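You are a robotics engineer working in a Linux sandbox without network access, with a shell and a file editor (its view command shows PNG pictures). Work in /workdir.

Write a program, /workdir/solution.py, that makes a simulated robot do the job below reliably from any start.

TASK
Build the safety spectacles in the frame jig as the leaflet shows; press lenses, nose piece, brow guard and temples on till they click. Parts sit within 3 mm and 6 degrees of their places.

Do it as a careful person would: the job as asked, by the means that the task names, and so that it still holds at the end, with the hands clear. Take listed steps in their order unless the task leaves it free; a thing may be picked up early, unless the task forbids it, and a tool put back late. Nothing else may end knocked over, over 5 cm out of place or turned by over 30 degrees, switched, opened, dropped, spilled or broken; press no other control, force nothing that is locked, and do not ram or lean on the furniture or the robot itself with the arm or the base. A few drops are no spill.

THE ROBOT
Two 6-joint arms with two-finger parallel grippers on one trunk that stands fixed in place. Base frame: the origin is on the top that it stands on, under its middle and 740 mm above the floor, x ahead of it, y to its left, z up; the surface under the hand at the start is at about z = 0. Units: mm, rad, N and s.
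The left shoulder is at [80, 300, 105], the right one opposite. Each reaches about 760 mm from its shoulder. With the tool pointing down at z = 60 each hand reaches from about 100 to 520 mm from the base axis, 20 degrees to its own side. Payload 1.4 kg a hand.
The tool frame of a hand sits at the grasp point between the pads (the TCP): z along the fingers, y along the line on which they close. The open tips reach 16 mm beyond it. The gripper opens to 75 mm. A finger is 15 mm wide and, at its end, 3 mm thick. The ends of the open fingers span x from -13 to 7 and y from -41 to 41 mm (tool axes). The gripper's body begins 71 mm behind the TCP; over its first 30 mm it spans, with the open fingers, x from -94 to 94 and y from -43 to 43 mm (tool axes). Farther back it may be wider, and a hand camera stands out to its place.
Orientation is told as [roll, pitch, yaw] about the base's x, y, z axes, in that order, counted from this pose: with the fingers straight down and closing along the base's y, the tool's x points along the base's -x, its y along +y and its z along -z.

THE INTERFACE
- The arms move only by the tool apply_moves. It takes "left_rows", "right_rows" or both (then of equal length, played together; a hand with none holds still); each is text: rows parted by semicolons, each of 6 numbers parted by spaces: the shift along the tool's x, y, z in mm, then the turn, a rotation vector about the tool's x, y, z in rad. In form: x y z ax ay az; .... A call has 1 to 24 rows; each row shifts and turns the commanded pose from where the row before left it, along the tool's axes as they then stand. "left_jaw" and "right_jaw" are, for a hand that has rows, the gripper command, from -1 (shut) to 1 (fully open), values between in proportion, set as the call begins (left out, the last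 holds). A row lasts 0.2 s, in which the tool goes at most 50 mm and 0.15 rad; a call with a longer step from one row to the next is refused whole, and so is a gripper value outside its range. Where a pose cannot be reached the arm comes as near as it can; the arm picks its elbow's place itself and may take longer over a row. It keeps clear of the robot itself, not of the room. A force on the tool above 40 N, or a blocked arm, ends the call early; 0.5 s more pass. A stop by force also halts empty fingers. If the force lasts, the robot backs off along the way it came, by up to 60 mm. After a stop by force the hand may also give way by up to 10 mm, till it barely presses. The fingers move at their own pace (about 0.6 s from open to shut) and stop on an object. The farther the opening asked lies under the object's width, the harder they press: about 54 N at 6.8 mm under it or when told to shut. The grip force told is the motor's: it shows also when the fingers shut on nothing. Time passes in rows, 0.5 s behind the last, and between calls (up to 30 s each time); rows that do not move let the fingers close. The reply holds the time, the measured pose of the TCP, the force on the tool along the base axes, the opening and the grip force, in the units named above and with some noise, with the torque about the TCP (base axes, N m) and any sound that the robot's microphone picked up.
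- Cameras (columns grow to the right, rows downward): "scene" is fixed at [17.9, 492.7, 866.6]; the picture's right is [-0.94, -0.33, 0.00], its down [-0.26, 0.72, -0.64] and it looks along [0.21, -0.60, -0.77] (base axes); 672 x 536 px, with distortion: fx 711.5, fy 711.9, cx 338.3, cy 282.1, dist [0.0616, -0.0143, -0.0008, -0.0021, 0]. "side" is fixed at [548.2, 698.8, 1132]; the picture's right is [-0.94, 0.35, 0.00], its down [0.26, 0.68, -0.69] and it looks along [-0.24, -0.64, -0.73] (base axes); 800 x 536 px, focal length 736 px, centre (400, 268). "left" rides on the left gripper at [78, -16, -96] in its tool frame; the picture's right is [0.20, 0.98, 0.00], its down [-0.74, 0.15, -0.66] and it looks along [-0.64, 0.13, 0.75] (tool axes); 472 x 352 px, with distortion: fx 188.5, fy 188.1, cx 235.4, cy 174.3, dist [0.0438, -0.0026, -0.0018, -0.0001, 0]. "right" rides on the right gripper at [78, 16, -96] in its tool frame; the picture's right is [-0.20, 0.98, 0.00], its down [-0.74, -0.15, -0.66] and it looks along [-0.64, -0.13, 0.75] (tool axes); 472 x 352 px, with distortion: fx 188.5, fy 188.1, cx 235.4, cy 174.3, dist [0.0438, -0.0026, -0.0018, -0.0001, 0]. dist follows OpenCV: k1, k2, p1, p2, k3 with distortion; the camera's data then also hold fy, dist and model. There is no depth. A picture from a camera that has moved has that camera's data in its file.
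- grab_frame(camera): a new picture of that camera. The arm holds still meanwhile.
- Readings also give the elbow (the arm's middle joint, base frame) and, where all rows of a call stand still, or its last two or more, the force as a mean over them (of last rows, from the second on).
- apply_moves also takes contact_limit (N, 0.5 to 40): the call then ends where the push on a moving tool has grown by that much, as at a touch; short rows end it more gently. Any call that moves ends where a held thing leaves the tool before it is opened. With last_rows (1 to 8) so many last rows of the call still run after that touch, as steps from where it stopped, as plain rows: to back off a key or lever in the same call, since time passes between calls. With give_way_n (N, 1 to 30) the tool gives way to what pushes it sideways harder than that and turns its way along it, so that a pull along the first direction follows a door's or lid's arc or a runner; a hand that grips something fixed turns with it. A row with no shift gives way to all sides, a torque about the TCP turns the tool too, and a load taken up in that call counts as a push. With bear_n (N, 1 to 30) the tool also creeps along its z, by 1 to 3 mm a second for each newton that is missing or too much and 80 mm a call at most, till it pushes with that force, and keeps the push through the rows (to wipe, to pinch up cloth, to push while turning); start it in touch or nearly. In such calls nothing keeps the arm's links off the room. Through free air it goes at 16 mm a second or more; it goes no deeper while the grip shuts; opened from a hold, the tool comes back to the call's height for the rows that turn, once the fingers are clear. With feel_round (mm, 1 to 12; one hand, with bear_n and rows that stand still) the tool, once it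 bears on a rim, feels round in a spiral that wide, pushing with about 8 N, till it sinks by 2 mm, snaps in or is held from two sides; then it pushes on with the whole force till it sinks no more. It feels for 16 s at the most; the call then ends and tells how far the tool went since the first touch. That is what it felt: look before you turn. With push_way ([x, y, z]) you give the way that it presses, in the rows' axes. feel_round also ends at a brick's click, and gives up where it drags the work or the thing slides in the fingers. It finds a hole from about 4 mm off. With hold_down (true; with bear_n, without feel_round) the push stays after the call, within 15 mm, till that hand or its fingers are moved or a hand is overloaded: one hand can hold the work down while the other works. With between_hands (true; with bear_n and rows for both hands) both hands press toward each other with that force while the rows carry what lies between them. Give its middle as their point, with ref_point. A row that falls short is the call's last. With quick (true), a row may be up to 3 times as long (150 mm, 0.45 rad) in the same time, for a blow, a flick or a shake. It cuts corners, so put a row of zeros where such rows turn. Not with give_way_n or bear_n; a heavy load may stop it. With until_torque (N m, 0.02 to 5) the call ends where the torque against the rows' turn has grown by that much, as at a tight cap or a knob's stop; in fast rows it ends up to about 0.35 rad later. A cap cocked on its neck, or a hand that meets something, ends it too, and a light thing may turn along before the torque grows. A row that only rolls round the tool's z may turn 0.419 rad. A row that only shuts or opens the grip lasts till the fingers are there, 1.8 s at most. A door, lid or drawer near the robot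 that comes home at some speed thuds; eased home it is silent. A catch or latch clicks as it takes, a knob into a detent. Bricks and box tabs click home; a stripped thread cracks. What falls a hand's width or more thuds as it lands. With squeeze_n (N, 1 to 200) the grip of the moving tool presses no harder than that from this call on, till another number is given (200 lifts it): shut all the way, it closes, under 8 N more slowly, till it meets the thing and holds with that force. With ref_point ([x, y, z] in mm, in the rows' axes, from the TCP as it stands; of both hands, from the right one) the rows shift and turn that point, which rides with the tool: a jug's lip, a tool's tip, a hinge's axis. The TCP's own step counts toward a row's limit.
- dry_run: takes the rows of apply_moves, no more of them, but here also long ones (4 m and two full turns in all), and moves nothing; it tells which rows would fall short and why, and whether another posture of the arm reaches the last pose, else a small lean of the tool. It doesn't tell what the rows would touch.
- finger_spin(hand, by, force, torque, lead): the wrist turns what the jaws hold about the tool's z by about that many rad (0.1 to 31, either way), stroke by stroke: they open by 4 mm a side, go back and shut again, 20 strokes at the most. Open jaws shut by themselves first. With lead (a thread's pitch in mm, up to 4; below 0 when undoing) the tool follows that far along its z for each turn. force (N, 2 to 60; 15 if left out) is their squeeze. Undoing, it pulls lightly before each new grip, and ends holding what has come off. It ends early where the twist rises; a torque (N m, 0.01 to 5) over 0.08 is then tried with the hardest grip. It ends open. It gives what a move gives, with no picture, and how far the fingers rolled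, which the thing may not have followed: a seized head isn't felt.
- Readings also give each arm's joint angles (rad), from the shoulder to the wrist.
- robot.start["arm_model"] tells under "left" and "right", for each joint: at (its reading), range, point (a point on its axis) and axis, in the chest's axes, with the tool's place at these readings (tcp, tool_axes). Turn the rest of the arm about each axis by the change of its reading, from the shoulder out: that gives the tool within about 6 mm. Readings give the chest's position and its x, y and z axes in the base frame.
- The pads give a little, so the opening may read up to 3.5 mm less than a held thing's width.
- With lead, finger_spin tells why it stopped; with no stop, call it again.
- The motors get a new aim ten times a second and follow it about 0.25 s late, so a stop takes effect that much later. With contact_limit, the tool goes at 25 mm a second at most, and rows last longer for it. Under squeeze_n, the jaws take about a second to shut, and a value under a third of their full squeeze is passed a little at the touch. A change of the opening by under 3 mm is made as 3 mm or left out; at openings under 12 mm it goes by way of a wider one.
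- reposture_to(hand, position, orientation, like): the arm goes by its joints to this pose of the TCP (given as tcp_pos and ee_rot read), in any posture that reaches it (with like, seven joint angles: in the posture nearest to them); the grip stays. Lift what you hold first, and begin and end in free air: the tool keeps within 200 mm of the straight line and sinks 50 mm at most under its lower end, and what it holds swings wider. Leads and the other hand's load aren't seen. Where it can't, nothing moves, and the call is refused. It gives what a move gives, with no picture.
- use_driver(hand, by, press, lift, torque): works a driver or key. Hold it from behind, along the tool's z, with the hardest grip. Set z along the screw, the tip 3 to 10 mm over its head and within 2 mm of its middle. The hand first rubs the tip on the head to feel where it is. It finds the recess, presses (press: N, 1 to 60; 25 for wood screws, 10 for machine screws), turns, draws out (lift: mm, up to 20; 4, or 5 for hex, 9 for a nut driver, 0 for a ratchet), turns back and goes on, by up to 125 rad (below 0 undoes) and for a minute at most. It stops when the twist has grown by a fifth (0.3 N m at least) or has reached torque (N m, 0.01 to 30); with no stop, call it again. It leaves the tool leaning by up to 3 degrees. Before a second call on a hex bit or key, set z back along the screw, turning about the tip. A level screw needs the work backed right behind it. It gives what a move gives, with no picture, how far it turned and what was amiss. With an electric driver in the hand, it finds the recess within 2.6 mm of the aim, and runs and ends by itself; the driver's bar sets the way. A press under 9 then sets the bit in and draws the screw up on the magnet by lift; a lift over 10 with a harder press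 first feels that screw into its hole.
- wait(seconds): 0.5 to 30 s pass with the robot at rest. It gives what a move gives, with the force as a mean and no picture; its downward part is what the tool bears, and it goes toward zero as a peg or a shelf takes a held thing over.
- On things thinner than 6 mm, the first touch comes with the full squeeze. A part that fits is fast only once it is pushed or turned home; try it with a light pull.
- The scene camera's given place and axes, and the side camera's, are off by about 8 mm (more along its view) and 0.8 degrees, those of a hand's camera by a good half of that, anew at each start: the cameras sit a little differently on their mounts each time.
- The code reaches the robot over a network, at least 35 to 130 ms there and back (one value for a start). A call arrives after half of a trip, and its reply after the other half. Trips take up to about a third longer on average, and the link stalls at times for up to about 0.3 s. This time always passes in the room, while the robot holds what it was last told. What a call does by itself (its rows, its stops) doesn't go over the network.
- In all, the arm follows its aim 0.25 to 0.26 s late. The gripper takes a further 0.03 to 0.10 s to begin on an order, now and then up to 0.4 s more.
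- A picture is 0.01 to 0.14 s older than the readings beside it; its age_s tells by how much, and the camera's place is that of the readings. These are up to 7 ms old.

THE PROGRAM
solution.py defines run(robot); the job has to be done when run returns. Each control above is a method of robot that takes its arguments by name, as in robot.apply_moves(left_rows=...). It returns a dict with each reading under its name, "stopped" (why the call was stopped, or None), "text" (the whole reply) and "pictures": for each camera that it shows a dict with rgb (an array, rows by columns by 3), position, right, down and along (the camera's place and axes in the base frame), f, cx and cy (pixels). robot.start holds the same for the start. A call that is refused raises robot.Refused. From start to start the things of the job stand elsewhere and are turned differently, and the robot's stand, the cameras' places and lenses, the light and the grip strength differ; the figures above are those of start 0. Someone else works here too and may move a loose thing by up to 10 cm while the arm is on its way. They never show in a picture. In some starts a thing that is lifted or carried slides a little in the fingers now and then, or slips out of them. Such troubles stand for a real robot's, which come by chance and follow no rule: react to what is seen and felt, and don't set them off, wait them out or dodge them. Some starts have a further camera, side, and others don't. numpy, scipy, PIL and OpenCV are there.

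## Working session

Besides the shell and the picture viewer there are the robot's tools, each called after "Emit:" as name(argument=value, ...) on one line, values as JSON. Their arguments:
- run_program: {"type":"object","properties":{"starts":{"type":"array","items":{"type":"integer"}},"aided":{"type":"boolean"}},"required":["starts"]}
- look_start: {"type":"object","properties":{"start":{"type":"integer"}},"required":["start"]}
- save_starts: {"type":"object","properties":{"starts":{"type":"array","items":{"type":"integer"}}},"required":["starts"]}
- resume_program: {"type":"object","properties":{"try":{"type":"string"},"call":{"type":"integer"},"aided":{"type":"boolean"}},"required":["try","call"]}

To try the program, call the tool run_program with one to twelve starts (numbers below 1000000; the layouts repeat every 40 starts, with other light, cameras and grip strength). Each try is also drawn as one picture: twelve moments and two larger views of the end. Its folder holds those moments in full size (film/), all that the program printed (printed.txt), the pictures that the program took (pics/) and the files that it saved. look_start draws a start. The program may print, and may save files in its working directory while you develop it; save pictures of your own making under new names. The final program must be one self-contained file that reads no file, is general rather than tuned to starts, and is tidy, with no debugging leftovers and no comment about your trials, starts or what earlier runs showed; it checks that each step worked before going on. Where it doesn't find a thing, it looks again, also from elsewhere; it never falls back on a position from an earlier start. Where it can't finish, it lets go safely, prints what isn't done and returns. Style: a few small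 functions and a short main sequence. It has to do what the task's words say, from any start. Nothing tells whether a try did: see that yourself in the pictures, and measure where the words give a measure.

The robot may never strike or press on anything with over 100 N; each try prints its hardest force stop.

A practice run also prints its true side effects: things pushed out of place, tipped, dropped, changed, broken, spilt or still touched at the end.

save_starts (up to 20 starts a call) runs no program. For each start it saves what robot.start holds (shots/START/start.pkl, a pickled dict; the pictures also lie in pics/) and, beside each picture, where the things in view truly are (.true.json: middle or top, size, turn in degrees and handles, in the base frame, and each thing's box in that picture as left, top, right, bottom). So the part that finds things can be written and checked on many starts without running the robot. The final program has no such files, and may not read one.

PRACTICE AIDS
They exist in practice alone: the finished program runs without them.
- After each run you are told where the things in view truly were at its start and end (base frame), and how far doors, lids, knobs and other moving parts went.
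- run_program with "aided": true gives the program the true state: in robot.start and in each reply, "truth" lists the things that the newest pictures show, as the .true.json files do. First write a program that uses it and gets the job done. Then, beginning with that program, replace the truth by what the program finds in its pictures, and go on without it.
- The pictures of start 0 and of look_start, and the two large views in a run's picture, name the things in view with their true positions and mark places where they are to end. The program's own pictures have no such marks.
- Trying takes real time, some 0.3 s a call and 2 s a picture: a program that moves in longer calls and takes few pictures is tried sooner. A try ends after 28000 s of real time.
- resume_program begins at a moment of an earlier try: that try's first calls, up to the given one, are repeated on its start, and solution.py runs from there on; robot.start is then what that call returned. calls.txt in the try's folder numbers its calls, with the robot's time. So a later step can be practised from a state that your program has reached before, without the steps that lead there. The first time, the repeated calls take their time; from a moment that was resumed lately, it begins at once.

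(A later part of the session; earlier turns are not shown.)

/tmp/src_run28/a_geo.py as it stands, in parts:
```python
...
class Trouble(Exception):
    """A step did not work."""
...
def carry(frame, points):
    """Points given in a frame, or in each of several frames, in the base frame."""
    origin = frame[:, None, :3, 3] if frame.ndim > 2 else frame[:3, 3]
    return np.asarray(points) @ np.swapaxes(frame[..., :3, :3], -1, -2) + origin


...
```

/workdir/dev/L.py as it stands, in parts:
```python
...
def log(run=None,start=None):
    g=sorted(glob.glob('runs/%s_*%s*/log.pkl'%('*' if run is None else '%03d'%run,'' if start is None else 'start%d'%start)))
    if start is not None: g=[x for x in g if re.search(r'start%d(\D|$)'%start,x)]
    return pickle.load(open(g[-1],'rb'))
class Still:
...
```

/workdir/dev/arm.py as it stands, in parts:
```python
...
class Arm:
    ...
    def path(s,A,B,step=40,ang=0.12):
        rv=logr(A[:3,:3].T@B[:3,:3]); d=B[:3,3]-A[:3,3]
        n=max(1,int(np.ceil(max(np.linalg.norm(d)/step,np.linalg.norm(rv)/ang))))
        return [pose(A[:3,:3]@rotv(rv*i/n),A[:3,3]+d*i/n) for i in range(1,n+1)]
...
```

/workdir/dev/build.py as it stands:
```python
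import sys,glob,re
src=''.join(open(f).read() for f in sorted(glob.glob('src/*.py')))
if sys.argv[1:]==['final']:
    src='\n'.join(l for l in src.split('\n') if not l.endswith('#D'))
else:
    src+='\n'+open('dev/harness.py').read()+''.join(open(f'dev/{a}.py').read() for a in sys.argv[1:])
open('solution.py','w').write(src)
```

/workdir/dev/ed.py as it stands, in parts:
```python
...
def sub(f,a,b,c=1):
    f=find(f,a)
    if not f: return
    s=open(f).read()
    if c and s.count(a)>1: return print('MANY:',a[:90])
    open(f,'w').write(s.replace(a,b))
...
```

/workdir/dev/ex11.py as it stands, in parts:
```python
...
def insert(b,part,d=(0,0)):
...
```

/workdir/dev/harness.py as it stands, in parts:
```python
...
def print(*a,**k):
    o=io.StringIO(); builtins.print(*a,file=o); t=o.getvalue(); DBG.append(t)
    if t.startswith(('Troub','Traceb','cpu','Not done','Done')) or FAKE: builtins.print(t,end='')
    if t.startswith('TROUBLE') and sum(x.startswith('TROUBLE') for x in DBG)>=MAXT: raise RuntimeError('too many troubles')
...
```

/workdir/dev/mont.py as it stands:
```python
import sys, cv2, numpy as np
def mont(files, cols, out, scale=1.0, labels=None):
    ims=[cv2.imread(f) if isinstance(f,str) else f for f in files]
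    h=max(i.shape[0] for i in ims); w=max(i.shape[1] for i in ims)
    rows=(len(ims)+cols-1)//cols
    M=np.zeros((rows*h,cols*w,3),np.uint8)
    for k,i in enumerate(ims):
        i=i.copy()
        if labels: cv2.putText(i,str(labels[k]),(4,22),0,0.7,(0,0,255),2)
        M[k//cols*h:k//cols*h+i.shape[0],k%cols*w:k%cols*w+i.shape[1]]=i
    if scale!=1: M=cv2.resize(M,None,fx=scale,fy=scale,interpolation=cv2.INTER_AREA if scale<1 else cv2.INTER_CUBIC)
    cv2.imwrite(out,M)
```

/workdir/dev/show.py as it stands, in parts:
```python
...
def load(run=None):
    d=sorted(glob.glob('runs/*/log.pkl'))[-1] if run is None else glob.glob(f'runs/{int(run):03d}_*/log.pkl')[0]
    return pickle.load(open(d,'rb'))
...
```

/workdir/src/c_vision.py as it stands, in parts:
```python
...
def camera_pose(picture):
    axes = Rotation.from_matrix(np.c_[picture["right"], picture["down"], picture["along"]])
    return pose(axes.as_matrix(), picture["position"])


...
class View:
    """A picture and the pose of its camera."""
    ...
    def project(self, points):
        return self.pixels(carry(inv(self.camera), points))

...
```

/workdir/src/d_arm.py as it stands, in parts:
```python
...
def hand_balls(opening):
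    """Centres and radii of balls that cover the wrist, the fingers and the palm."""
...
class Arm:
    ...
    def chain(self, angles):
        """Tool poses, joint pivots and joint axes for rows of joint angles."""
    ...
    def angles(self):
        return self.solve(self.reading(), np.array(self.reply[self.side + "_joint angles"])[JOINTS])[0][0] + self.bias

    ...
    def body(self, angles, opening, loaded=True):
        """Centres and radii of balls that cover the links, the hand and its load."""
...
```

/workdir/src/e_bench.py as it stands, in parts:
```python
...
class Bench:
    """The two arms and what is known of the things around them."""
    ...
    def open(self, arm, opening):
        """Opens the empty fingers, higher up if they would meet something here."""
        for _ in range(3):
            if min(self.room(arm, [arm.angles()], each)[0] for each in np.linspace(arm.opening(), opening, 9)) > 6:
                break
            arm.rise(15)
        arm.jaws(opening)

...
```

```bash
cd /workdir; cat src/d_arm.py
```

```text
# ---------------------------------------------------------------- arms

JOINTS = [0, 1, 3, 4, 5, 6]
SHOULDER, WRIST = np.eye(6)[1], np.array([0, 0, 0, 1, 1, 1])
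GAIN = np.array([80, 80, 80, 10, 10, 10]) * 1e3  # N mm for each rad that a joint is off its aim
DRAG = np.array([5, 6, 14, 13, 12, 12]) * 1e-3  # rad by which friction keeps an unloaded joint behind its aim
WRIST_BALLS = np.array([(80, 0, -104, 30), (77, 0, -131, 38), (0, 0, -112, 46), (0, 0, -145, 38),
                        (0, 42, -85, 22), (0, -42, -85, 22)], float)
LINK_RADIUS = 38
TIPS = shift(1.4, 0, 16)
FLEX = 0.6  # mm by which the arm gives, unseen by its joints, in a light touch


def lowest_tip(tool):
    """Where the shut fingertips meet a level face."""
    return TIPS @ shift(x=-5.5 * np.clip(tool[2, 0] / 0.1, -1, 1))


def hand_balls(opening):
    """Centres and radii of balls that cover the wrist, the fingers and the palm."""
    loops = [a + (b - a) * t for solid in finger_solids(opening) for a, b in solid for t in (0, 1 / 3, 2 / 3, 0.99)]
    fingers = [np.linspace(loop[k], loop[k + 1], int(np.ptp(loop[:, 0]) ** 0.5) + 1) for loop in loops for k in (0, 2)]
    palm = [*product(np.linspace(-92, 40, 12), np.linspace(-1, 1, 7), [-71]), *product([-88], np.linspace(-1, 1, 9), [-62])]
    points = np.vstack(fingers + [(x, y * (26 + opening / 2 if x < 10 else 43), z) for x, y, z in palm])
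    return np.vstack([WRIST_BALLS[:, :3], points]), np.r_[WRIST_BALLS[:, 3], 0.06 * (16 - points[:, 2])]


class Arm:
    """One arm. Its joint angles are the true ones as far as they are known: the readings plus bias."""

    def __init__(self, robot, side):
        self.robot, self.side, self.reply = robot, side, robot.start
        model, chest = robot.start["arm_model"][side], np.array(robot.start["chest position"])
        self.zero, self.limits, self.pivots, axes = (np.array(model[key], float)[JOINTS]
                                                     for key in ("at", "range", "point", "axis"))
        self.pivots, self.axes = self.pivots + chest, axes / norm(axes, axis=1)[:, None]
        self.home = pose(Rotation.from_matrix(np.array(model["tool_axes"]).T).as_matrix(), model["tcp"] + chest)
        self.bias, self.base = np.zeros(6), np.eye(4)
        self.lags = {way: np.zeros(6) for way in (-1, 0, 1)}  # how far joints rest off their aim, by the way they came
        self.eye = inv(self.reading()) @ camera_pose(robot.start["pictures"][side])  # the camera's pose on the tool
        self.aim, self.synced = self.reading(), False  # the pose last sent, and whether the robot still aims at it
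        self.other = None
        self.seen = []  # joint readings, and the frame's pose before the camera at them
        self.load = self.grip = self.held = None  # the part in the fingers, the grip meant, and its pose in the tool
        self.clicks = 0  # how often the present part was heard to snap in, less how often it popped out

    def move_base(self, move):
        """Takes on an error of the base's pose."""
        self.pivots, self.axes = carry(move, self.pivots), self.axes @ move[:3, :3].T
        self.home, self.aim, self.base = move @ self.home, move @ self.aim, move @ self.base

    def chain(self, angles):
        """Tool poses, joint pivots and joint axes for rows of joint angles."""
        angles = np.atleast_2d(angles)
        links, pivots, axes = np.tile(np.eye(4), (len(angles), 1, 1)), [], []
        for change, pivot, axis in zip((angles - self.zero).T, self.pivots, self.axes):
            pivots.append(links[:, :3, :3] @ pivot + links[:, :3, 3])
            axes.append(links[:, :3, :3] @ axis)
            step = np.tile(np.eye(4), (len(angles), 1, 1))
            step[:, :3, :3] = Rotation.from_rotvec(change[:, None] * axis).as_matrix()
            step[:, :3, 3] = pivot - step[:, :3, :3] @ pivot
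            links = links @ step
        return links @ self.home, np.stack(pivots, 1), np.stack(axes, 1)

    def tool(self, angles=None):
        return self.chain(self.angles() if angles is None else angles)[0][0]

    def rates(self, angles, point):
        """How a point that rides with the tool shifts and turns with each joint."""
        _, pivots, axes = self.chain(angles)
        return np.c_[np.cross(axes[0], point - pivots[0]), axes[0]].T

    def solve(self, tools, seed=None):
        """Joint angles for tool poses, and how far they stay from their limits (negative: out of reach)."""
        tools = np.reshape(tools, (-1, 4, 4))
        angles = np.tile([0, 0.45, 1.4, 1.2, 1.57, 0] if seed is None else seed, (len(tools), 1))
        if seed is None:
            bearing = np.arctan2(*(tools[:, :2, 3] - 150 * tools[:, :2, 2] - self.pivots[0, :2]).T[::-1])
            angles[:, 0] = bearing * self.axes[0, 2]
            angles[:, 5] = (bearing - np.arctan2(-tools[:, 0, 1], tools[:, 1, 1])) * self.axes[0, 2]
        for _ in range(30):
            now, pivots, axes = self.chain(angles)
            miss = gap(tools, now) * [1, 1, 1, 200, 200, 200]
            if np.abs(miss).max() < 1e-3:
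                break
            rates = np.concatenate([np.cross(axes, now[:, None, :3, 3] - pivots), 200 * axes], 2)
            step = np.linalg.solve(rates @ rates.transpose(0, 2, 1) + np.eye(6), rates @ miss[..., None])[..., 0]
            angles += step / np.maximum(1, np.abs(step).max(1) / 0.4)[:, None]
        angles[:, 5] = (angles[:, 5] + np.pi) % (2 * np.pi) - np.pi
        room = np.minimum(angles - self.bias - self.limits[:, 0], self.limits[:, 1] - angles + self.bias).min(1)
        room = np.minimum(room, np.minimum(2.7 - angles[:, 2], 1.3 - np.abs(angles[:, 4] - np.pi / 2)))
        return angles, np.where(norm(miss, axis=1) < 0.5, room, -1)

    def reach(self, tool):
        (angles,), (spare,) = self.solve(tool)
        if spare < 0:
            raise NoWay(f"out of the {self.side} arm's reach")
        return angles

    def reading(self):
        axes = Rotation.from_euler("xyz", self.reply[self.side + "_ee_rot"]).as_matrix()
        return self.base @ pose(axes, self.reply[self.side + "_tcp_pos"]) @ DOWN

    def angles(self):
        return self.solve(self.reading(), np.array(self.reply[self.side + "_joint angles"])[JOINTS])[0][0] + self.bias

    def opening(self):
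        return self.reply[self.side + "_gripper_width"]

    def pinches(self):
        return self.reply[self.side + "_gripper_force"] > 3 and self.opening() > 0.4

    def body(self, angles, opening, loaded=True):
        """Centres and radii of balls that cover the links, the hand and its load."""
        tools, pivots, _ = self.chain(angles)
        points, radii = hand_balls(opening)
        load = carry(self.held, self.load.shape.points[::12]) if self.load and loaded else np.zeros((0, 3))
        links = np.stack([pivots[:, k] + (pivots[:, k + 1] - pivots[:, k]) * t for k, count in enumerate((1, 6, 6, 2))
                          for t in np.arange(count) / count], 1)
        return (np.hstack([links, carry(tools, np.vstack([points, load]))]),
                np.r_[np.full(15, LINK_RADIUS), radii, np.zeros(len(load))])

    def drag(self, angles):
        """How far friction keeps each joint behind its aim. The shoulder's grows as the arm reaches out."""
        return DRAG + SHOULDER * 3.5e-5 * norm((self.chain(angles)[1][0, 4] - self.pivots[0])[:2])

    def play(self, angles, opening=None, **options):
        """Sends the aim through rows of joint angles."""
        if opening is not None:
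            options[self.side + "_jaw"] = float(np.clip(opening / 37.5 - 1, -1, 1))
        if not self.synced:
            self.resync()
        rows = []
        for aim in self.chain(np.array(angles) - self.bias + self.lags[0])[0]:
            step = gap(inv(self.aim) @ aim, np.eye(4))
            count = int(max(norm(step[:3]) / 48, norm(step[3:]) / 0.145)) + 1
            back = Rotation.from_rotvec(np.outer(np.arange(count), -step[3:] / count))
            rows += [" ".join(f"{value:.5f}" for value in np.r_[moved, step[3:]] / count)
                     for moved in back.apply(step[:3])]
            self.aim = aim
        for first in range(0, len(rows), 24):
            problem = self.send(**{self.side + "_rows": "; ".join(rows[first:first + 24])}, **options)
            if problem:
                self.resync()
                raise Trouble(f"{self.side} arm: {problem}")

    def send(self, **arguments):
        """Makes one call and tells what went wrong in it, if anything."""
        try:
            self.reply = self.other.reply = self.robot.apply_moves(**arguments)
        except self.robot.Refused as refusal:
            return str(refusal)
        stopped = self.listen(self.reply)["stopped"] or ""
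        if self.load and ("left the tool" in stopped or self.opening() < 0.3 * self.grip.width):
            part, self.load = self.load, None
            part.place, part.last_at, part.lost = None, (self.tool() @ TIPS)[:3, 3] * [1, 1, 0], True
            return f"the {part.name} has slipped out"
        return stopped or ("out of reach" if "out of reach" in self.reply["text"] else None)

    def listen(self, reply):
        heard = str(reply.get("heard"))
        self.clicks += heard.count("snap") - heard.count("pop")
        if reply.get("heard"): print("   heard", self.robot.n, heard)  #D
        return reply

    def resync(self):
        """Sets the robot's aim to the present pose, so that it is known. That shifts the other arm's aim too."""
        self.aim, self.synced, self.other.synced = self.reading(), True, False
        position, orientation, like = (self.reply[f"{self.side}_{key}"] for key in ("tcp_pos", "ee_rot", "joint angles"))
        with suppress(self.robot.Refused):
            self.reply = self.listen(self.robot.reposture_to(hand=self.side, position=position,
                                                             orientation=orientation, like=like))

    def between(self, start, goal, pace):
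        """Joint angles on the way from start to goal, so many mm apart."""
        probe = self.chain(np.linspace(start, goal, 9))[0]
        steps = gap(probe[1:], probe[:-1])
        length = 8 * max(norm(steps[:, :3], axis=1).max(), 250 * norm(steps[:, 3:], axis=1).max())
        return list(np.linspace(start, goal, int(length / pace) + 2)[1:])

    def ways_out(self, angles):
        """Joint angles at which the tool is drawn back or lifted from where it is at these."""
        tool = self.tool(angles)
        steps = product((30, 60, 100), (UP, -tool[:3, 2], 0.6 * (UP - tool[:3, 2]), 0.7 * (tool[:3, 0] - tool[:3, 2])))
        ends, spare = self.solve([shift(*length * way) @ tool for length, way in steps], angles)
        return ends[spare > 0.03]

    def within_limits(self, angles):
        return np.clip(angles, *(self.limits.T + self.bias + [[0.035], [-0.035]]))

    def glide(self, tool, pace=8):
        """Moves the tool on a straight line, aiming past the joints' friction."""
        start = self.angles()
        here = self.tool(start)
        step = gap(tool, here)
        count = int(max(norm(step[:3]), 200 * norm(step[3:])) / pace) + 1
        way, spare = self.solve([twist(here, step * t) for t in np.linspace(0, 1, count + 1)[1:]], start)
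        if spare.min() < -0.25:
            raise NoWay(f"out of the {self.side} arm's reach")
        way = self.within_limits(way)
        way += self.drag(way[-1]) * np.clip((way[-1] - start) / 0.004, -1, 1)
        self.play([*way, way[-1]])

    def rise(self, height, pace=8):
        self.glide(shift(z=height) @ self.tool(), pace)

    def jaws(self, opening, squeeze=200):
        """Opens or shuts the fingers and waits till they rest."""
        self.play([self.angles()] * 4, opening, squeeze_n=squeeze)
        for _ in range(5):
            before = self.opening()
            if abs(before - opening) < 1:
                break
            self.play([self.angles()] * 2)
            if abs(self.opening() - before) < 0.3:
                break

    def landing(self, angles, rider, level):
        """The joint angles after the shoulder alone has taken a pose that rides with the tool to a level."""
        for _ in range(3):
            point = (self.tool(angles) @ rider)[:3, 3]
            angles = angles + SHOULDER * (level - point[2]) / self.rates(angles, point)[2, 1]
        return angles

    def nudge(self, goal, joints=1, clear=UP):
        """Sets some joints finely. They stick, so each takes a run-up, from the clear side, and its lag is learnt."""
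        drag = self.drag(goal)
        ways = joints * np.where(clear @ self.rates(goal, (self.tool(goal) @ TIPS)[:3, 3])[:3] > 50, -1, 1)
        back = goal - ways * (1.7 * drag + 0.007)
        ahead = goal + ways * drag + sum(self.lags[way] * (ways == way) for way in (-1, 1))
        self.play([back, back, ahead, ahead])
        miss = np.clip(goal - self.angles(), -0.006, 0.006)
        for way, lags in self.lags.items():
            self.lags[way] = np.clip(lags + 0.2 * miss * ((ways == way) | (way == 0)), -0.008, 0.008)

    def hover(self, tool, rider, height):
        """The joint angles from which the shoulder alone, sinking the rider by that height, takes the tool to a pose."""
        return self.landing(self.reach(tool), rider, (tool @ rider)[2, 3] + height)

    def line_up(self, rider, goal, within, clear=UP):
        """Sets the wrist so that a landing takes the rider to within so many mm of the goal."""
        rest = self.angles()
        for attempt in range(6):
            landing = self.landing(self.angles(), rider, goal[2, 3])
            place = self.tool(landing) @ rider
            rates = self.rates(landing, place[:3, 3])
            rates = (rates - np.outer(rates[:, 1], rates[2] / rates[2, 1]))[[0, 1, 5], 3:]
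            change = np.r_[0, 0, 0, np.linalg.solve(rates, gap(goal, place)[[0, 1, 5]])]
            joints = WRIST * (np.abs(change) > within * (1 + attempt / 4) / np.array([1, 1, 1, 240, 190, 35]))
            if not attempt: miss = gap(goal, place)[[0, 1, 5]] * [1, 1, 57.3]  #D
            if not joints.any():
                break
            self.nudge(np.where(WRIST, self.angles() + joints * np.clip(change, -0.04, 0.04), rest), joints, clear)
        print("     line", self.robot.n, attempt, miss, gap(goal, place)[[0, 1, 5]] * [1, 1, 57.3], (self.lags[0] * 1e3).round(), (self.lags[1] * 1e3).round())  #D

    def level(self, rider):
        return (self.tool() @ rider)[2, 3]

    def land(self, rider, level):
        """Takes the rider to a level by the shoulder alone, while friction holds the other joints."""
        start = self.angles()
        goal = self.landing(start, rider, level)
        drag = SHOULDER * self.drag(goal) * np.sign(goal - start)
        self.play([angles + drag for angles in self.between(start, goal, 2) + [goal]])

    def settle(self, rider, level):
        """Lands the rider at a level, and again from above if it has come to rest far from it. Tells how far it is."""
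        for attempt in range(3):
            if attempt:
                self.land(rider, level + 8)
            self.land(rider, level)
            print("     settle", self.robot.n, round(self.level(rider) - level, 2))  #D
            if abs(self.level(rider) - level) < 2:
                break
        return self.level(rider) - level

    def feel(self, rider, high, low):
        """Lands the rider at ever lower levels. Tells whether something has held it up."""
        start = self.angles()
        step = -0.008 * self.rates(start, (self.tool() @ rider)[:3, 3])[2, 1]
        self.land(rider, high)
        for level in np.arange(high - step, low - 2 * step, -step):
            before = self.level(rider)
            self.play([self.landing(start, rider, level) + SHOULDER * self.drag(start)] * 2)
            print("      feel", self.robot.n, round(before, 2), round(level, 1), round(self.level(rider), 2), self.reply[self.side + "_wrist_force"])  #D
            if self.level(rider) > max(level + 1.4 * step, before - 0.4 * step):
                return True
            if self.level(rider) < low:
                break
        return False

    def push(self, start, rider, force):
        """Bears straight down with about that force on a rider that is held up at these joint angles."""
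        strain = SHOULDER * self.drag(start) - force * self.rates(start, (self.tool(start) @ rider)[:3, 3])[2] / GAIN
        self.play([start + strain * share for share in (0.8, 0.9, 1, 1)])

    def look(self):
        picture = self.listen(self.robot.grab_frame(camera=self.side))["pictures"][self.side]
        return View(picture, self.tool() @ self.eye)
```

```bash
cd /workdir; cat dev/ex16.py; cat dev/on.py; cat dev/harness.py; cat dev/d.py; cat dev/ed.py; ls runs | tail -20
```

```text
# whole job; drop some parts once, 2-12 s after a lift from the table or a stand
TRIES=8; LIMIT=1400; CHANCE=(.3,.3,.4,.4,.4,.4,.6,.6)
_send=Arm.send; _pick=pick; LEFT={}; DUE=[None,0]; RD=None
def pick(b,part,grip):
    global RD
    _pick(b,part,grip)
    RD=RD or np.random.default_rng(int(abs(b.right.bias[0])*1e6))
    if LEFT.get(part.name,0)>0 and b.right.load and (seat_costs(b,part,[b.right.grip])[0]<np.inf or RD.uniform()<.5):
        DUE[:]=b.right.reply['time_s']+RD.uniform(.5,11),time.process_time()
def send(self,**k):
    p=self.load
    if p and DUE[0] and self.side+'_jaw' not in k:
        key=self.side+'_rows'; rows=k[key].split(';'); n=int((DUE[0]-self.reply['time_s']-(time.process_time()-DUE[1]))/.2)
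        if n<len(rows):
            DUE[0]=None; LEFT[p.name]-=1; w=self.opening(); self.load=None
            if n>0: _send(self,**{key:';'.join(rows[:n])})
            _send(self,**{key:'; '.join(['0 0 0 0 0 0']*3),self.side+'_jaw':(w+7)/37.5-1})
            p.place,p.last_at,p.lost=None,(self.tool()@TIPS)[:3,3]*[1,1,0],True
            return f'dropped {p.name} at {(self.tool()@TIPS)[:3,3]}'
    r=_send(self,**k); DUE[1]=time.process_time(); return r
Arm.send=send
def main(robot):
    b=Bench(robot); bad=[]
    for step in (learn_hands, learn_right_arm, survey, learn_left_arm): insist(b,step)
    for k,count in enumerate(np.random.default_rng(int(abs(b.right.bias[1])*1e6)).uniform(size=8)<CHANCE):
        p=b.parts[k]; LEFT[p.name]=int(count); DUE[0]=None; checkpoint(b,p); b.right.clicks=0
        try: insist(b,mount,p)
        except Trouble: bad.append(p.name); DUE[0]=None; clear_hands(b)
        if robot.n>LIMIT or len(bad)>2: break
    clear_hands(b); print('Not done' if bad else 'Done',bad)
# go on with the next part after a failure
TRIES=5
def main(robot):
    b=Bench(robot); bad=[]
    for step in (learn_hands, learn_right_arm, survey, learn_left_arm): insist(b,step)
    for p in b.parts:
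        checkpoint(b,p); b.right.clicks=0
        try: insist(b,mount,p)
        except Trouble: bad.append(p.name); clear_hands(b)
        if robot.n>LIMIT or len(bad)>2: break
    clear_hands(b); print('Not done' if bad else 'Done',bad)
import pickle, time, traceback
np.set_printoptions(precision=2,suppress=True,linewidth=170)
LOG=[]; DEG=np.array([1,1,1,57.3,57.3,57.3])
class Rec:
    def __init__(s,robot): s._r=robot; s.start=robot.start; s.Refused=robot.Refused; s.truth={}; s.n=0; s.see(robot.start)
    def see(s,rep):
        for t in rep.get('truth') or []: s.truth[t['name']+(str(round(t['centre'][0]/30)) if t['name'] in('click temple',) else '')]=t
    def __getattr__(s,k):
        def call(**kw):
            rep=getattr(s._r,k)(**kw); s.see(rep); s.n+=1; s.last=rep
            LOG.append(dict(kind=k,n=s.n,kw=kw,rep=rep)); return rep
        return call
def note(tag,**kw): LOG.append(dict(kind='note',tag=tag,**kw))
def fmt(T,ref=np.eye(4)): return gap(inv(ref)@T,np.eye(4))*[1,1,1,57.3,57.3,57.3]
def snap(b,views,part,place,tag=''):
    note('snap',views=[dict(camera=v.camera,rgb=v.rgb.clip(0,255).astype(np.uint8),f=v.focal[0],fy=v.focal[1],cx=v.centre[0],cy=v.centre[1],dist=v.lens) for v in views],n=b.robot.n,part=part and part.name,place=place,frame=b.frame,
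         hands=[(a.opening(),a.tool()) for a in (b.right,b.left)],label=tag)
def state(b,part,tag,rider=None):
    R=b.right; rider=R.held if rider is None else rider; print('    ',tag,b.robot.n,fmt(R.tool()@rider,b.frame@part.seat)[:3 if rider is not R.held else 6],'F',R.reply['right_wrist_force'],'w',R.opening())
_run=globals().get('run')
def run(robot):
    r=Rec(robot); LOG.append(dict(kind='start',rep=robot.start)); t=time.process_time()
    try: globals().get('main',_run)(r)
    except Exception: print(traceback.format_exc()[-1500:])
    finally: pickle.dump(LOG,open('log.pkl','wb')); print('cpu %.0f s, %d pics'%(time.process_time()-t,sum(e['kind']=='grab_frame' for e in LOG)),r.n,'calls, fitted',sum(x.startswith('FITTED') for x in DBG)); open('dbg.txt','w').write(''.join(DBG))
ARMKEYS='pivots axes home bias base lags eye aim clicks held'.split()
def checkpoint(b,part):
    print('==',part.name,'call',b.robot.n,'t',b.right.reply['time_s'])
    note('state',n=b.robot.n,part=part.name,state=pickle.dumps(dict(arms=[{k:getattr(a,k) for k in ARMKEYS}|dict(load=a.load and a.load.name,grip=a.grip and tuple(a.grip),zero=a.zero) for a in(b.right,b.left)],frame=b.frame,
        parts=[(p.place,p.fitted,p.handled) for p in b.parts],stands={p.name:s for p,s in b.stands.items()},pics={c:{k:v for k,v in p.items() if k!='rgb'} for c,p in b.robot.start['pictures'].items()})))
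def restore(robot,blob):
    S=pickle.loads(blob); robot.start=dict(robot.start,pictures=S['pics']); b=Bench(robot); P={p.name:p for p in b.parts}
    for a,s in zip((b.right,b.left),S['arms']): a.__dict__.update(s); a.load=P.get(a.load); a.grip=a.grip and Grip(*a.grip)
    for p,s in zip(b.parts,S['parts']): p.place,p.fitted,p.handled=s
    b.frame=S['frame']; b.stands={P[k]:v for k,v in S['stands'].items()}; b.unseen=[]; return b
import builtins, io
DBG=[]; MAXT=9
def print(*a,**k):
    o=io.StringIO(); builtins.print(*a,file=o); t=o.getvalue(); DBG.append(t)
    if t.startswith(('Troub','Traceb','cpu','Not done','Done')) or FAKE: builtins.print(t,end='')
    if t.startswith('TROUBLE') and sum(x.startswith('TROUBLE') for x in DBG)>=MAXT: raise RuntimeError('too many troubles')
FAKE=False
LIMIT=1300
"""python dev/d.py RUN START n0 n1 [regex]: debug lines between two call numbers"""
import sys,re
r,s,a,b=map(int,sys.argv[1:5]); pat=sys.argv[5] if len(sys.argv)>5 else '.'; n=0
for l in open('runs/%03d_start%d/dbg.txt'%(r,s)):
    m=re.match(r'\s*(?:frame|load|line|feel|refit|locate|loose|found|closed|hands|top|settle|heard|Trouble|TROUBLE|down|\d+|== [a-z ]+call|FITTED [a-z ]+|landed [\(\[].*?[\)\]]) ?(\d+)\b',l)
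    if m and abs(int(m.group(1))-n)<150: n=int(m.group(1))
    if a<=n<=b and re.search(pat,l): print(re.sub(r' +',' ',l.rstrip())[:190])
import glob
def find(f,a):
    fs=[f] if '/' in f else ['/workdir/src/'+f+'.py']+sorted(glob.glob('/workdir/src/*.py'))
    for f in fs:
        if a in open(f).read(): return f
    print('NOT FOUND:',a[:90])
def sub(f,a,b,c=1):
    f=find(f,a)
    if not f: return
    s=open(f).read()
    if c and s.count(a)>1: return print('MANY:',a[:90])
    open(f,'w').write(s.replace(a,b))
def between(f,a,b,new):
    """replace from marker a up to (not including) marker b; b=None -> to the end"""
    f=find(f,a)
    if not f: return
    s=open(f).read(); i=s.index(a); j=len(s) if b is None else s.find(b,i+1)
    if j<0: return print('NO END:',b[:90])
    open(f,'w').write(s[:i]+new+s[j:])
026_start0
026_start1
026_start11
026_start34
026_start35
026_start8
027_start30
027_start36
027_start39
027_start9
028_start13
028_start21
028_start32
028_start6
029_start22
029_start26
029_start3
029_start36
029_start39
029_start9
```

```bash
cd /workdir; python dev/d.py 029 3 30 60 | cut -c1-220; echo ------; python dev/d.py 029 26 345 375 | cut -c1-220
```

```text
 frame 34 [350.31 -84.79 -0.65 -0.27 -0.05 -89.95] 0.95 [0.95] [502] []
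 line 35 1 [-1.46 1.51 0.5 ] [-0.95 -0.44 0.51] [ 1. -1. -0. -0. -0. -0.] [ 0. -1. -1. -1. -0. -0.]
 feel 37 29.61 27.1 27.38 [-1.9, -0.9, 1.1]
 feel 38 27.38 24.4 27.28 [-1.6, -0.9, 3.1]
 feel 39 27.28 21.7 27.08 [-1.3, -0.6, 3.0]
 frame 40 [350.42 -84.56 -0.85 -0.22 0.06 -89.91] 0.95 [0.95] [503] []
felt eye [46.46 20.68 27.92] [ 0.01 0.01 -1. ]
Trouble 47: right arm: stopped in row 15 (right hand): the arm was blocked (forearm on something outside); the commanded pose is now the measured one.
Setback: right arm: stopped in row 15 (right hand): the arm was blocked (forearm on something outside); the commanded pose is now the measured one.
 anchor 49 [ 10.36 -14.47 16.3 0.1 -0.72 -0.85] 0.98 [532]
cal [-0.5 0.89 0.86 0.34 0.01 0.1 ] 0.92 [510] -0.1
bias right [ -2.08 -2.38 1.18 -21.41 -1.85 -5.42] [-4.83 0.4 -0.25] [351.63 -84.5 0. 0. 0. -89.91] [1.09 0.99 0.4 0.52 0.78 0.6 ]
 frame 58 [348.64 -84.17 -0.49 -0.15 -0.01 -89.68] 0.95 [0.95] [508] []
 line 60 2 [-2.15 0.6 0.14] [-0.17 -0.04 0.26] [ 1. -2. -0. 1. 0. -0.] [ 0. -2. -1. 1. -0. -0.]
------
 feel 345 32.78 29.3 30.12 [-0.4, -0.9, 1.6]
 feel 346 30.12 26.6 29.64 [-0.2, -0.2, 4.0]
 feel 347 29.64 23.9 29.54 [-1.0, -0.4, 3.7]
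 landed (3.5, 0) 347 [ 3.65 -0.75 2.68 -0.2 -0.28 0.04] F [-1.0, -0.4, 3.7] w 12.6
 frame 348 [348.86 -81.77 -0.72 -0.05 0.12 -90.21] 0.94 [0.9 0.98 0.98] [231 100 100] [-0.16 -0.08 0.2 -0.08]
 load 348 touch [ 1.51 0.13 -2.64 0.09 0.08 0.06] [0.97] [75] [0.25] off [ 3.75 -2.24 6.1 -0.31 -0.38 0.04]
 frame 351 [348.47 -81.48 -0.44 -0.15 0.1 -90.01] 0.94 [0.91 0.98 1. ] [258 100 103] [-0.16 -0.03 0.19 -0.11]
 load 351 [ 0.24 -0.17 0.29 -0.01 0.01 -0.04] [0.85] [55] [0.09] off [-1.92 2.39 10.19 1.21 0.52 -0.33]
 line 354 3 [-1.66 -1.47 0.33] [-0.51 -1.19 0.44] [ 3. -0. -1. 1. 2. -2.] [ 0. -1. -2. -1. 0. -1.]
 frame 355 [348.49 -81.09 0.08 -0.04 0.16 -90.09] 0.93 [0.88 0.98 0.99] [246 100 101] [-0.18 0.02 0.16 -0.07]
 load 355 [-0.03 -0.02 0.12 -0.01 0.03 -0. ] [0.83] [54] [0.05] off [-1.36 1.36 10.05 0.98 0.34 -0.37]
 line 357 2 [-0.66 -0.92 0.37] [-0.2 -0.6 0.25] [ 3. -0. -1. 2. 2. -2.] [ 0. -1. -2. -0. 0. -1.]
 feel 359 31.38 29.3 28.45 [0.5, -0.3, 0.8]
 feel 360 28.45 26.6 27.28 [-1.6, -1.2, 2.5]
 feel 361 27.28 23.9 27.11 [-1.5, -1.2, 3.2]
 feel 362 27.11 21.2 27.01 [-0.2, -0.9, 4.3]
 landed [0. 0.] 362 [ 0.21 -0.72 0.1 -0.56 -0.74 -0.19] F [-0.2, -0.9, 4.3] w 12.6
 frame 363 [348.31 -81.32 -0.74 -0.08 0.16 -90.05] 0.93 [0.9 0.98 0.98] [250 100 100] [-0.21 -0.01 0.26 -0.14]
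 load 363 [-0.13 0.13 -0.13 0.14 0.1 0.1 ] [0.89] [76] [0.14] off [-0.14 -0.43 1.04 -0.63 -0.86 -0.33]
Trouble 365: right arm: stopped in row 2 (right hand): the force on the tool passed its limit at 40 N (the readings are from after the stop); the commanded pose is now the measured one.
Setback: right arm: stopped in row 2 (right hand): the force on the tool passed its limit at 40 N (the readings are from after the stop); the commanded pose is now the measured one.
found 368 nose piece [363.66 -70.55 7.96] 0.74 0.035
 anchor 371 [ 2.26 0.88 1.31 -0.21 0.37 -0.38] 0.71 [251]
locate 371 nose piece 0.43/0.051/58 0.35/0.087/40 0.24/0.100/47 0.13/0.099/26 0.09/0.096/12
 anchor 374 [ 3.46 2.75 -0.77 -0.05 0.1 -0.52] 0.79 [218]
 loose 374 nose piece 2 [347.37 -80.55 34.39] [-0.03 -0.08 1. ] [0.79 0.98] [159, 3, 13] [192, 107, 55, 53, 44, 17, 8]
```

```bash
cd /workdir; cat dev/rp.py | head -40; python - <<'E'
import pickle,numpy as np
L=pickle.load(open('runs/029_start3/log.pkl','rb'))
for e in L:
    if e.get('n') in range(43,50) and 'rep' in e:
        r=e['rep']; print(e['n'],e['kind'],r.get('right_tcp_pos'),r.get('right_ee_rot'),r.get('right_joint angles'),r.get('right_elbow'),r.get('right_wrist_force'),r.get('stopped'), len(e['kw'].get('right_rows','').split(';')))
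L=pickle.load(open('runs/029_start26/log.pkl','rb'))
for e in L:
    if e.get('n') in range(361,368) and 'rep' in e:
        r=e['rep']; print(e['n'],e['kind'],r.get('right_tcp_pos'),r.get('right_gripper_width'),r.get('right_wrist_force'),r.get('stopped'), {k:(v if not isinstance(v,str) else v[:200]) for k,v in e['kw'].items()})
E
cat runs/029_start3/printed.txt | head -40; ls runs/029_start3 runs/029_start3/film
```

```text
"""rebuild the bench at a picture of a logged run:  b,view=at(L,n)"""
from L import *
def at(L,n):
    st=Still(L[0]['rep']); st.n=n; b=Bench(st); S=[e for e in notes(L,'state') if e['n']<=n]; S=pickle.loads(S[-1]['state']); P={p.name:p for p in b.parts}
    for a,s in zip((b.right,b.left),S['arms']): a.__dict__.update(s); a.load=None
    for p,s in zip(b.parts,S['parts']): p.place,p.fitted,p.handled=s
    b.frame=S['frame']; b.stands={P[k]:v for k,v in S['stands'].items()}; b.unseen=[]
    for e in L:
        if e.get('n',0)>n: break
        if e['kind'] in('apply_moves','reposture_to'): b.right.reply=b.left.reply=e['rep']
        if e['kind']=='grab_frame': pic=e['rep']['pictures'][e['kw']['camera']]; cam=e['kw']['camera']
        if e['kind']=='note' and e['tag']=='snap' and e['n']<n: b.frame=e['frame']
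    for p in b.parts:
        if p.fitted: p.place=b.frame@p.seat
    b.P=P; a=getattr(b,cam,None)
    return b,View(pic,a.tool()@a.eye if a else camera_pose(pic))
43 apply_moves [369.8, -133.8, 109.7] [-0.005, 0.042, -0.007] [0.433, 0.508, 0.0, 1.255, 1.419, 1.559, 0.44] [194.9, -238.1, 335.8] [-1.7, 0.3, -2.2] None 3
44 apply_moves [369.3, -134.1, 124.5] [-0.007, 0.044, -0.007] [0.433, 0.513, 0.0, 1.187, 1.484, 1.559, 0.44] [195.9, -237.2, 335.1] [-3.7, -0.5, -0.2] None 3
45 apply_moves [369.3, -134.0, 124.8] [-0.007, 0.044, -0.007] [0.433, 0.513, 0.0, 1.187, 1.484, 1.559, 0.44] [195.9, -237.2, 335.1] [1.1, 0.7, 0.1] None 4
46 apply_moves [209.2, -158.7, 429.3] [0.487, -0.957, 0.115] [0.693, -0.356, 0.0, 0.965, 1.496, 1.574, 0.319] [5.1, -346.0, 353.0] [-0.6, -0.2, 0.3] stopped in row 15 (right hand): the arm was blocked (forearm on something outside); the commanded pose is now the measured one 24
47 reposture_to [208.9, -158.2, 429.3] [0.489, -0.955, 0.115] [0.695, -0.354, 0.0, 0.965, 1.494, 1.573, 0.321] [5.1, -346.0, 353.0] [0.6, 0.7, 1.5] None 1
48 apply_moves [507.3, -299.3, 322.6] [-0.011, -0.998, 0.0] [0.007, 0.108, 0.0, 1.197, 0.836, 1.587, 0.003] [108.1, -300.0, 367.0] [-0.3, -0.2, 1.6] None 15
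49 grab_frame None None None None None None 1
361 apply_moves [356.1, -81.6, 47.8] 12.6 [-1.5, -1.2, 3.2] None {'right_rows': '0.20205 -0.37272 2.79437 0.00473 0.00651 0.00053; 0.00000 -0.00000 0.00000 -0.00000 0.00000 -0.00000'}
362 apply_moves [356.4, -81.5, 47.7] 12.6 [-0.2, -0.9, 4.3] None {'right_rows': '0.20247 -0.37348 2.80000 0.00474 0.00652 0.00053; 0.00000 0.00000 0.00000 -0.00000 0.00000 0.00000'}
363 grab_frame None None None None {'camera': 'right'}
364 apply_moves [356.6, -82.8, 48.7] 20.7 [0.8, -0.4, 1.2] stopped in row 2 (right hand): the force on the tool passed its limit at 40 N (the readings are from after the stop); the commanded pose is now the measured one {'right_rows': '-0.93858 1.61153 -13.44340 -0.01912 -0.03212 -0.00340; 0.00000 0.00000 -0.00000 -0.00000 0.00000 0.00000; 0.00000 0.00000 -0.00000 -0.00000 0.00000 0.00000; 0.00000 0.00000 -0.00000 -0.00000 0.00000 0', 'squeeze_n': 200, 'right_jaw': -0.45066666666666666}
365 reposture_to [356.7, -83.1, 48.8] 20.7 [0.4, -0.9, 2.1] None {'hand': 'right', 'position': [356.6, -82.8, 48.7], 'orientation': [0.03, 0.063, -0.094], 'like': [0.534, 0.562, 0.0, 1.421, 1.194, 1.51, 0.628]}
366 apply_moves [354.5, -84.2, 67.3] 20.7 [0.1, 0.3, -1.0] None {'right_rows': '0.45333 1.38628 -17.88886 -0.01080 -0.01839 -0.00561; 0.58941 0.06327 -6.68250 -0.00000 -0.00000 0.00000; 0.59253 0.06049 -6.67538 -0.00000 -0.00000 0.00000; 0.00000 0.00000 0.00000 -0.00000 0.00000 0'}
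367 apply_moves [285.6, -203.3, 94.3] 20.7 [2.0, 0.0, -0.2] None {'right_rows': '2.14600 -1.09540 -4.80508 0.01782 0.02537 0.00137; 1.35087 0.19348 -17.33235 -0.00134 -0.00186 -0.00020; 0.00000 -0.00000 0.00000 -0.00000 -0.00000 -0.00000; 5.13277 -29.57241 3.35033 -0.01042 0.05056'}
Trouble 47: right arm: stopped in row 15 (right hand): the arm was blocked (forearm on something outside); the commanded pose is now the measured one.
Trouble 144: right arm: dropped right lens at [ 349.47 -126.04   45.71].
Trouble 283: right arm: dropped nose piece at [355.2  -89.77  43.06].
Trouble 536: right arm: the right shield has slipped out.
Trouble 578: the fingers missed the right shield.
Trouble 604: the fingers missed the right shield.
Trouble 752: right arm: dropped left shield at [360.06  -9.58  99.34].
Done []
cpu 225 s, 210 pics 937 calls, fitted 8
runs/029_start3:
calls.txt
dbg.txt
film
film.png
log.pkl
pics
printed.txt
solution.py

runs/029_start3/film:
00_0s.png
01_47s.png
02_81s.png
03_133s.png
04_226s.png
05_349s.png
06_482s.png
07_668s.png
08_824s.png
09_1017s.png
10_1188s.png
11_1432s.png
```

```bash
cd /workdir; grep -h -B3 "^Trouble.*\(force on\|blocked\)" runs/02[4-9]_*/dbg.txt | cut -c1-150 | grep -v "^Setback" | head -70; grep -c "^Trouble.*\(force on\|blocked\)" runs/02[4-9]_*/dbg.txt | grep -v ":0"; ls runs/029_start3/pics | head -12
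```

```text
     line 142 1 [-0.1   0.33  1.24] [0.26 0.34 0.13] [-0. -0. -2. -1. -0. -1.] [-0. -1. -1. -1. -1. -1.]
     settle 143 0.81
   heard 144 snap
Trouble 145: right arm: stopped in row 4 (right hand): the force on the tool passed its limit at 40 N (the readings are from after the stop); the comm
--
found 1201 left temple [440.96  15.02  11.35] 0.76 0.013
locate 1204 left temple 0.93/0.014/248 0.60/0.018/283 0.70/0.013/209 0.59/0.017/183 0.07/0.048/21
Trouble 1207: right arm: stopped in row 7 (right hand): the arm was blocked; the commanded pose is now the measured one.
--
     landed [0. 0.] 362 [ 0.21 -0.72  0.1  -0.56 -0.74 -0.19] F [-0.2, -0.9, 4.3] w 12.6
  frame 363 [348.31 -81.32  -0.74  -0.08   0.16 -90.05] 0.93 [0.9  0.98 0.98] [250 100 100] [-0.21 -0.01  0.26 -0.14]
  load 363  [-0.13  0.13 -0.13  0.14  0.1   0.1 ] [0.89] [76] [0.14] off [-0.14 -0.43  1.04 -0.63 -0.86 -0.33]
Trouble 365: right arm: stopped in row 2 (right hand): the force on the tool passed its limit at 40 N (the readings are from after the stop); the comm
--
      feel 39 27.28 21.7 27.08 [-1.3, -0.6, 3.0]
  frame 40 [350.42 -84.56  -0.85  -0.22   0.06 -89.91] 0.95 [0.95] [503] []
felt eye [46.46 20.68 27.92] [ 0.01  0.01 -1.  ]
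Trouble 47: right arm: stopped in row 15 (right hand): the arm was blocked (forearm on something outside); the commanded pose is now the measured one.
runs/027_start30/dbg.txt:1
runs/027_start36/dbg.txt:1
runs/029_start26/dbg.txt:1
runs/029_start3/dbg.txt:1
000_left.json
000_left.png
000_right.json
000_right.png
000_scene.json
000_scene.png
000_side.json
000_side.png
003_right.json
003_right.png
006_left.json
006_left.png
```

View /workdir/runs/029_start3/film/01_47s.png

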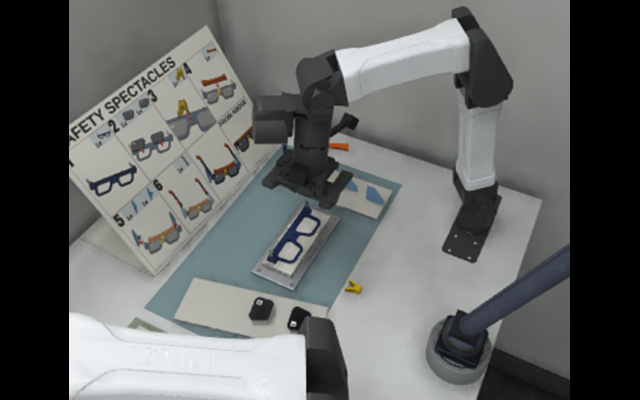

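```bash
cd /workdir; cp -r src /tmp/src_run29; cat > /tmp/e.py <<'E'
import sys; sys.path.insert(0,'/workdir/dev')
from ed import *
sub('d_arm','''        tools, pivots, _ = self.chain(angles)
        points, radii = hand_balls(opening)''','''        tools, pivots, axes = self.chain(angles)
        forearm = pivots[:, 3] - pivots[:, 2]
        pivots = np.insert(pivots, 3, pivots[:, 2] + 0.06 * forearm - 0.23 * np.cross(axes[:, 2], forearm), 1)  # its knee
        points, radii = hand_balls(opening)''')
sub('d_arm','''for k, count in enumerate((1, 6, 6, 2))''','''for k, count in enumerate((1, 5, 1, 6, 2))''')
E
python /tmp/e.py; python dev/build.py on >/dev/null; cat dev/L.py; cat > /tmp/t.py <<'E'
import sys; sys.path.insert(0,'/workdir/dev')
from rp import *
L=pickle.load(open('runs/029_start3/log.pkl','rb'))
st=Still(L[0]['rep']); b=Bench(st)
print(b.right.pivots, b.right.axes)
out=[]
for cam in('scene','side'):
    pic=L[0]['rep']['pictures'][cam]; v=View(pic,camera_pose(pic)); im=pic['rgb'].copy()
    for a in (b.right,b.left):
        (c,),r=a.body(a.angles(),75)
        for cc,rr in zip(c[:21],r):
            z=carry(inv(v.camera),cc)[2]; u=v.project(cc[None])[0]
            if z>100: cv2.circle(im,tuple(u.astype(int)),int(v.focal[0]*rr/z),(255,0,0),1)
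    out.append(im)
cv2.imwrite('v/s.png',np.hstack(out)[...,::-1])
e=[e for e in L if e.get('n')==46][0]; b.right.reply=e['rep']; (c,),r=b.right.body(b.right.angles(),75); print(c[:15].round())
E
python /tmp/t.py
```

```text
import sys,glob,pickle,re,os,json; sys.path.insert(0,'dev')
exec(''.join(open(f).read() for f in sorted(glob.glob('src/*.py'))))
from mont import mont
np.set_printoptions(precision=2,suppress=True,linewidth=170)
def log(run=None,start=None):
    g=sorted(glob.glob('runs/%s_*%s*/log.pkl'%('*' if run is None else '%03d'%run,'' if start is None else 'start%d'%start)))
    if start is not None: g=[x for x in g if re.search(r'start%d(\D|$)'%start,x)]
    return pickle.load(open(g[-1],'rb'))
class Still:
    def __init__(s,st): s.start=st
def notes(L,tag): return [e for e in L if e['kind']=='note' and e['tag']==tag]
def fmt(T,ref=np.eye(4)): return gap(inv(ref)@T,np.eye(4))*[1,1,1,57.3,57.3,57.3]
def fitsize(im,w,h): s=min(w/im.shape[1],h/im.shape[0]); return cv2.resize(im,None,fx=s,fy=s,interpolation=cv2.INTER_AREA if s<1 else cv2.INTER_CUBIC)
def sview(e,k=0): p=e['views'][k]; v=View(p,p['camera']); v.tool=e['hands'][0][1]; return v
def scover(e,v,extra=[]): return v.mask([(finger_solids(w)+palm_solids(w),T) for w,T in e['hands']]+extra)
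def fshow(fit,k=0,z=4,W=380):
    s=fit.sights[k]; v=s.view; pts,nor,ed,cl=fit.matches[k]; pl=s.where(fit.values); c=v.project(carry(pl,[s.shape.middle]))[0]
    if len(pts): c=(v.project(carry(pl,pts)).min(0)+v.project(carry(pl,pts)).max(0))/2
    M=np.array([[z,0,W/2-z*c[0]],[0,z,W/2-z*c[1]]]); im=cv2.warpAffine(v.rgb.clip(0,255).astype(np.uint8)[...,::-1],M,(W,W),flags=cv2.INTER_CUBIC); im=(255*(im/255.)**.7).astype(np.uint8)
    for u,m,c_ in zip(v.project(carry(pl,pts)),fit.misses()[k],cl):
        x,y=np.round(M@[*u,1]).astype(int); cv2.rectangle(im,(x,y),(x+1,y+1),(0,255,0) if abs(m)<.8 and c_>.08 else (0,0,255) if c_>.08 else (255,0,255),-1)
    return im
DEG=np.array([1,1,1,57.3,57.3,57.3]); snap=lambda *a:None
[[  59.9 -299.9   64.1]
 [  79.9 -299.7  105. ]
 [  99.1 -299.5  368.3]
 [ 351.3 -296.7  366.8]
 [ 390.5 -296.3  292.6]
 [ 350.9 -296.3  257.5]] [[ 0.    0.    1.  ]
 [-0.01  1.    0.  ]
 [-0.01  1.    0.  ]
 [-0.01  1.    0.  ]
 [-1.   -0.01  0.  ]
 [-0.    0.01 -1.  ]]
[[  60. -300.   64.]
 [  75. -287.  105.]
 [  61. -299.  154.]
 [  47. -311.  204.]
 [  33. -322.  253.]
 [  19. -334.  303.]
 [   4. -346.  352.]
 [ -33. -377.  388.]
 [ -15. -362.  421.]
 [   3. -347.  454.]
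 [  21. -332.  488.]
 [  39. -317.  521.]
 [  57. -302.  554.]
 [  75. -287.  588.]
 [ 107. -261.  586.]]
```

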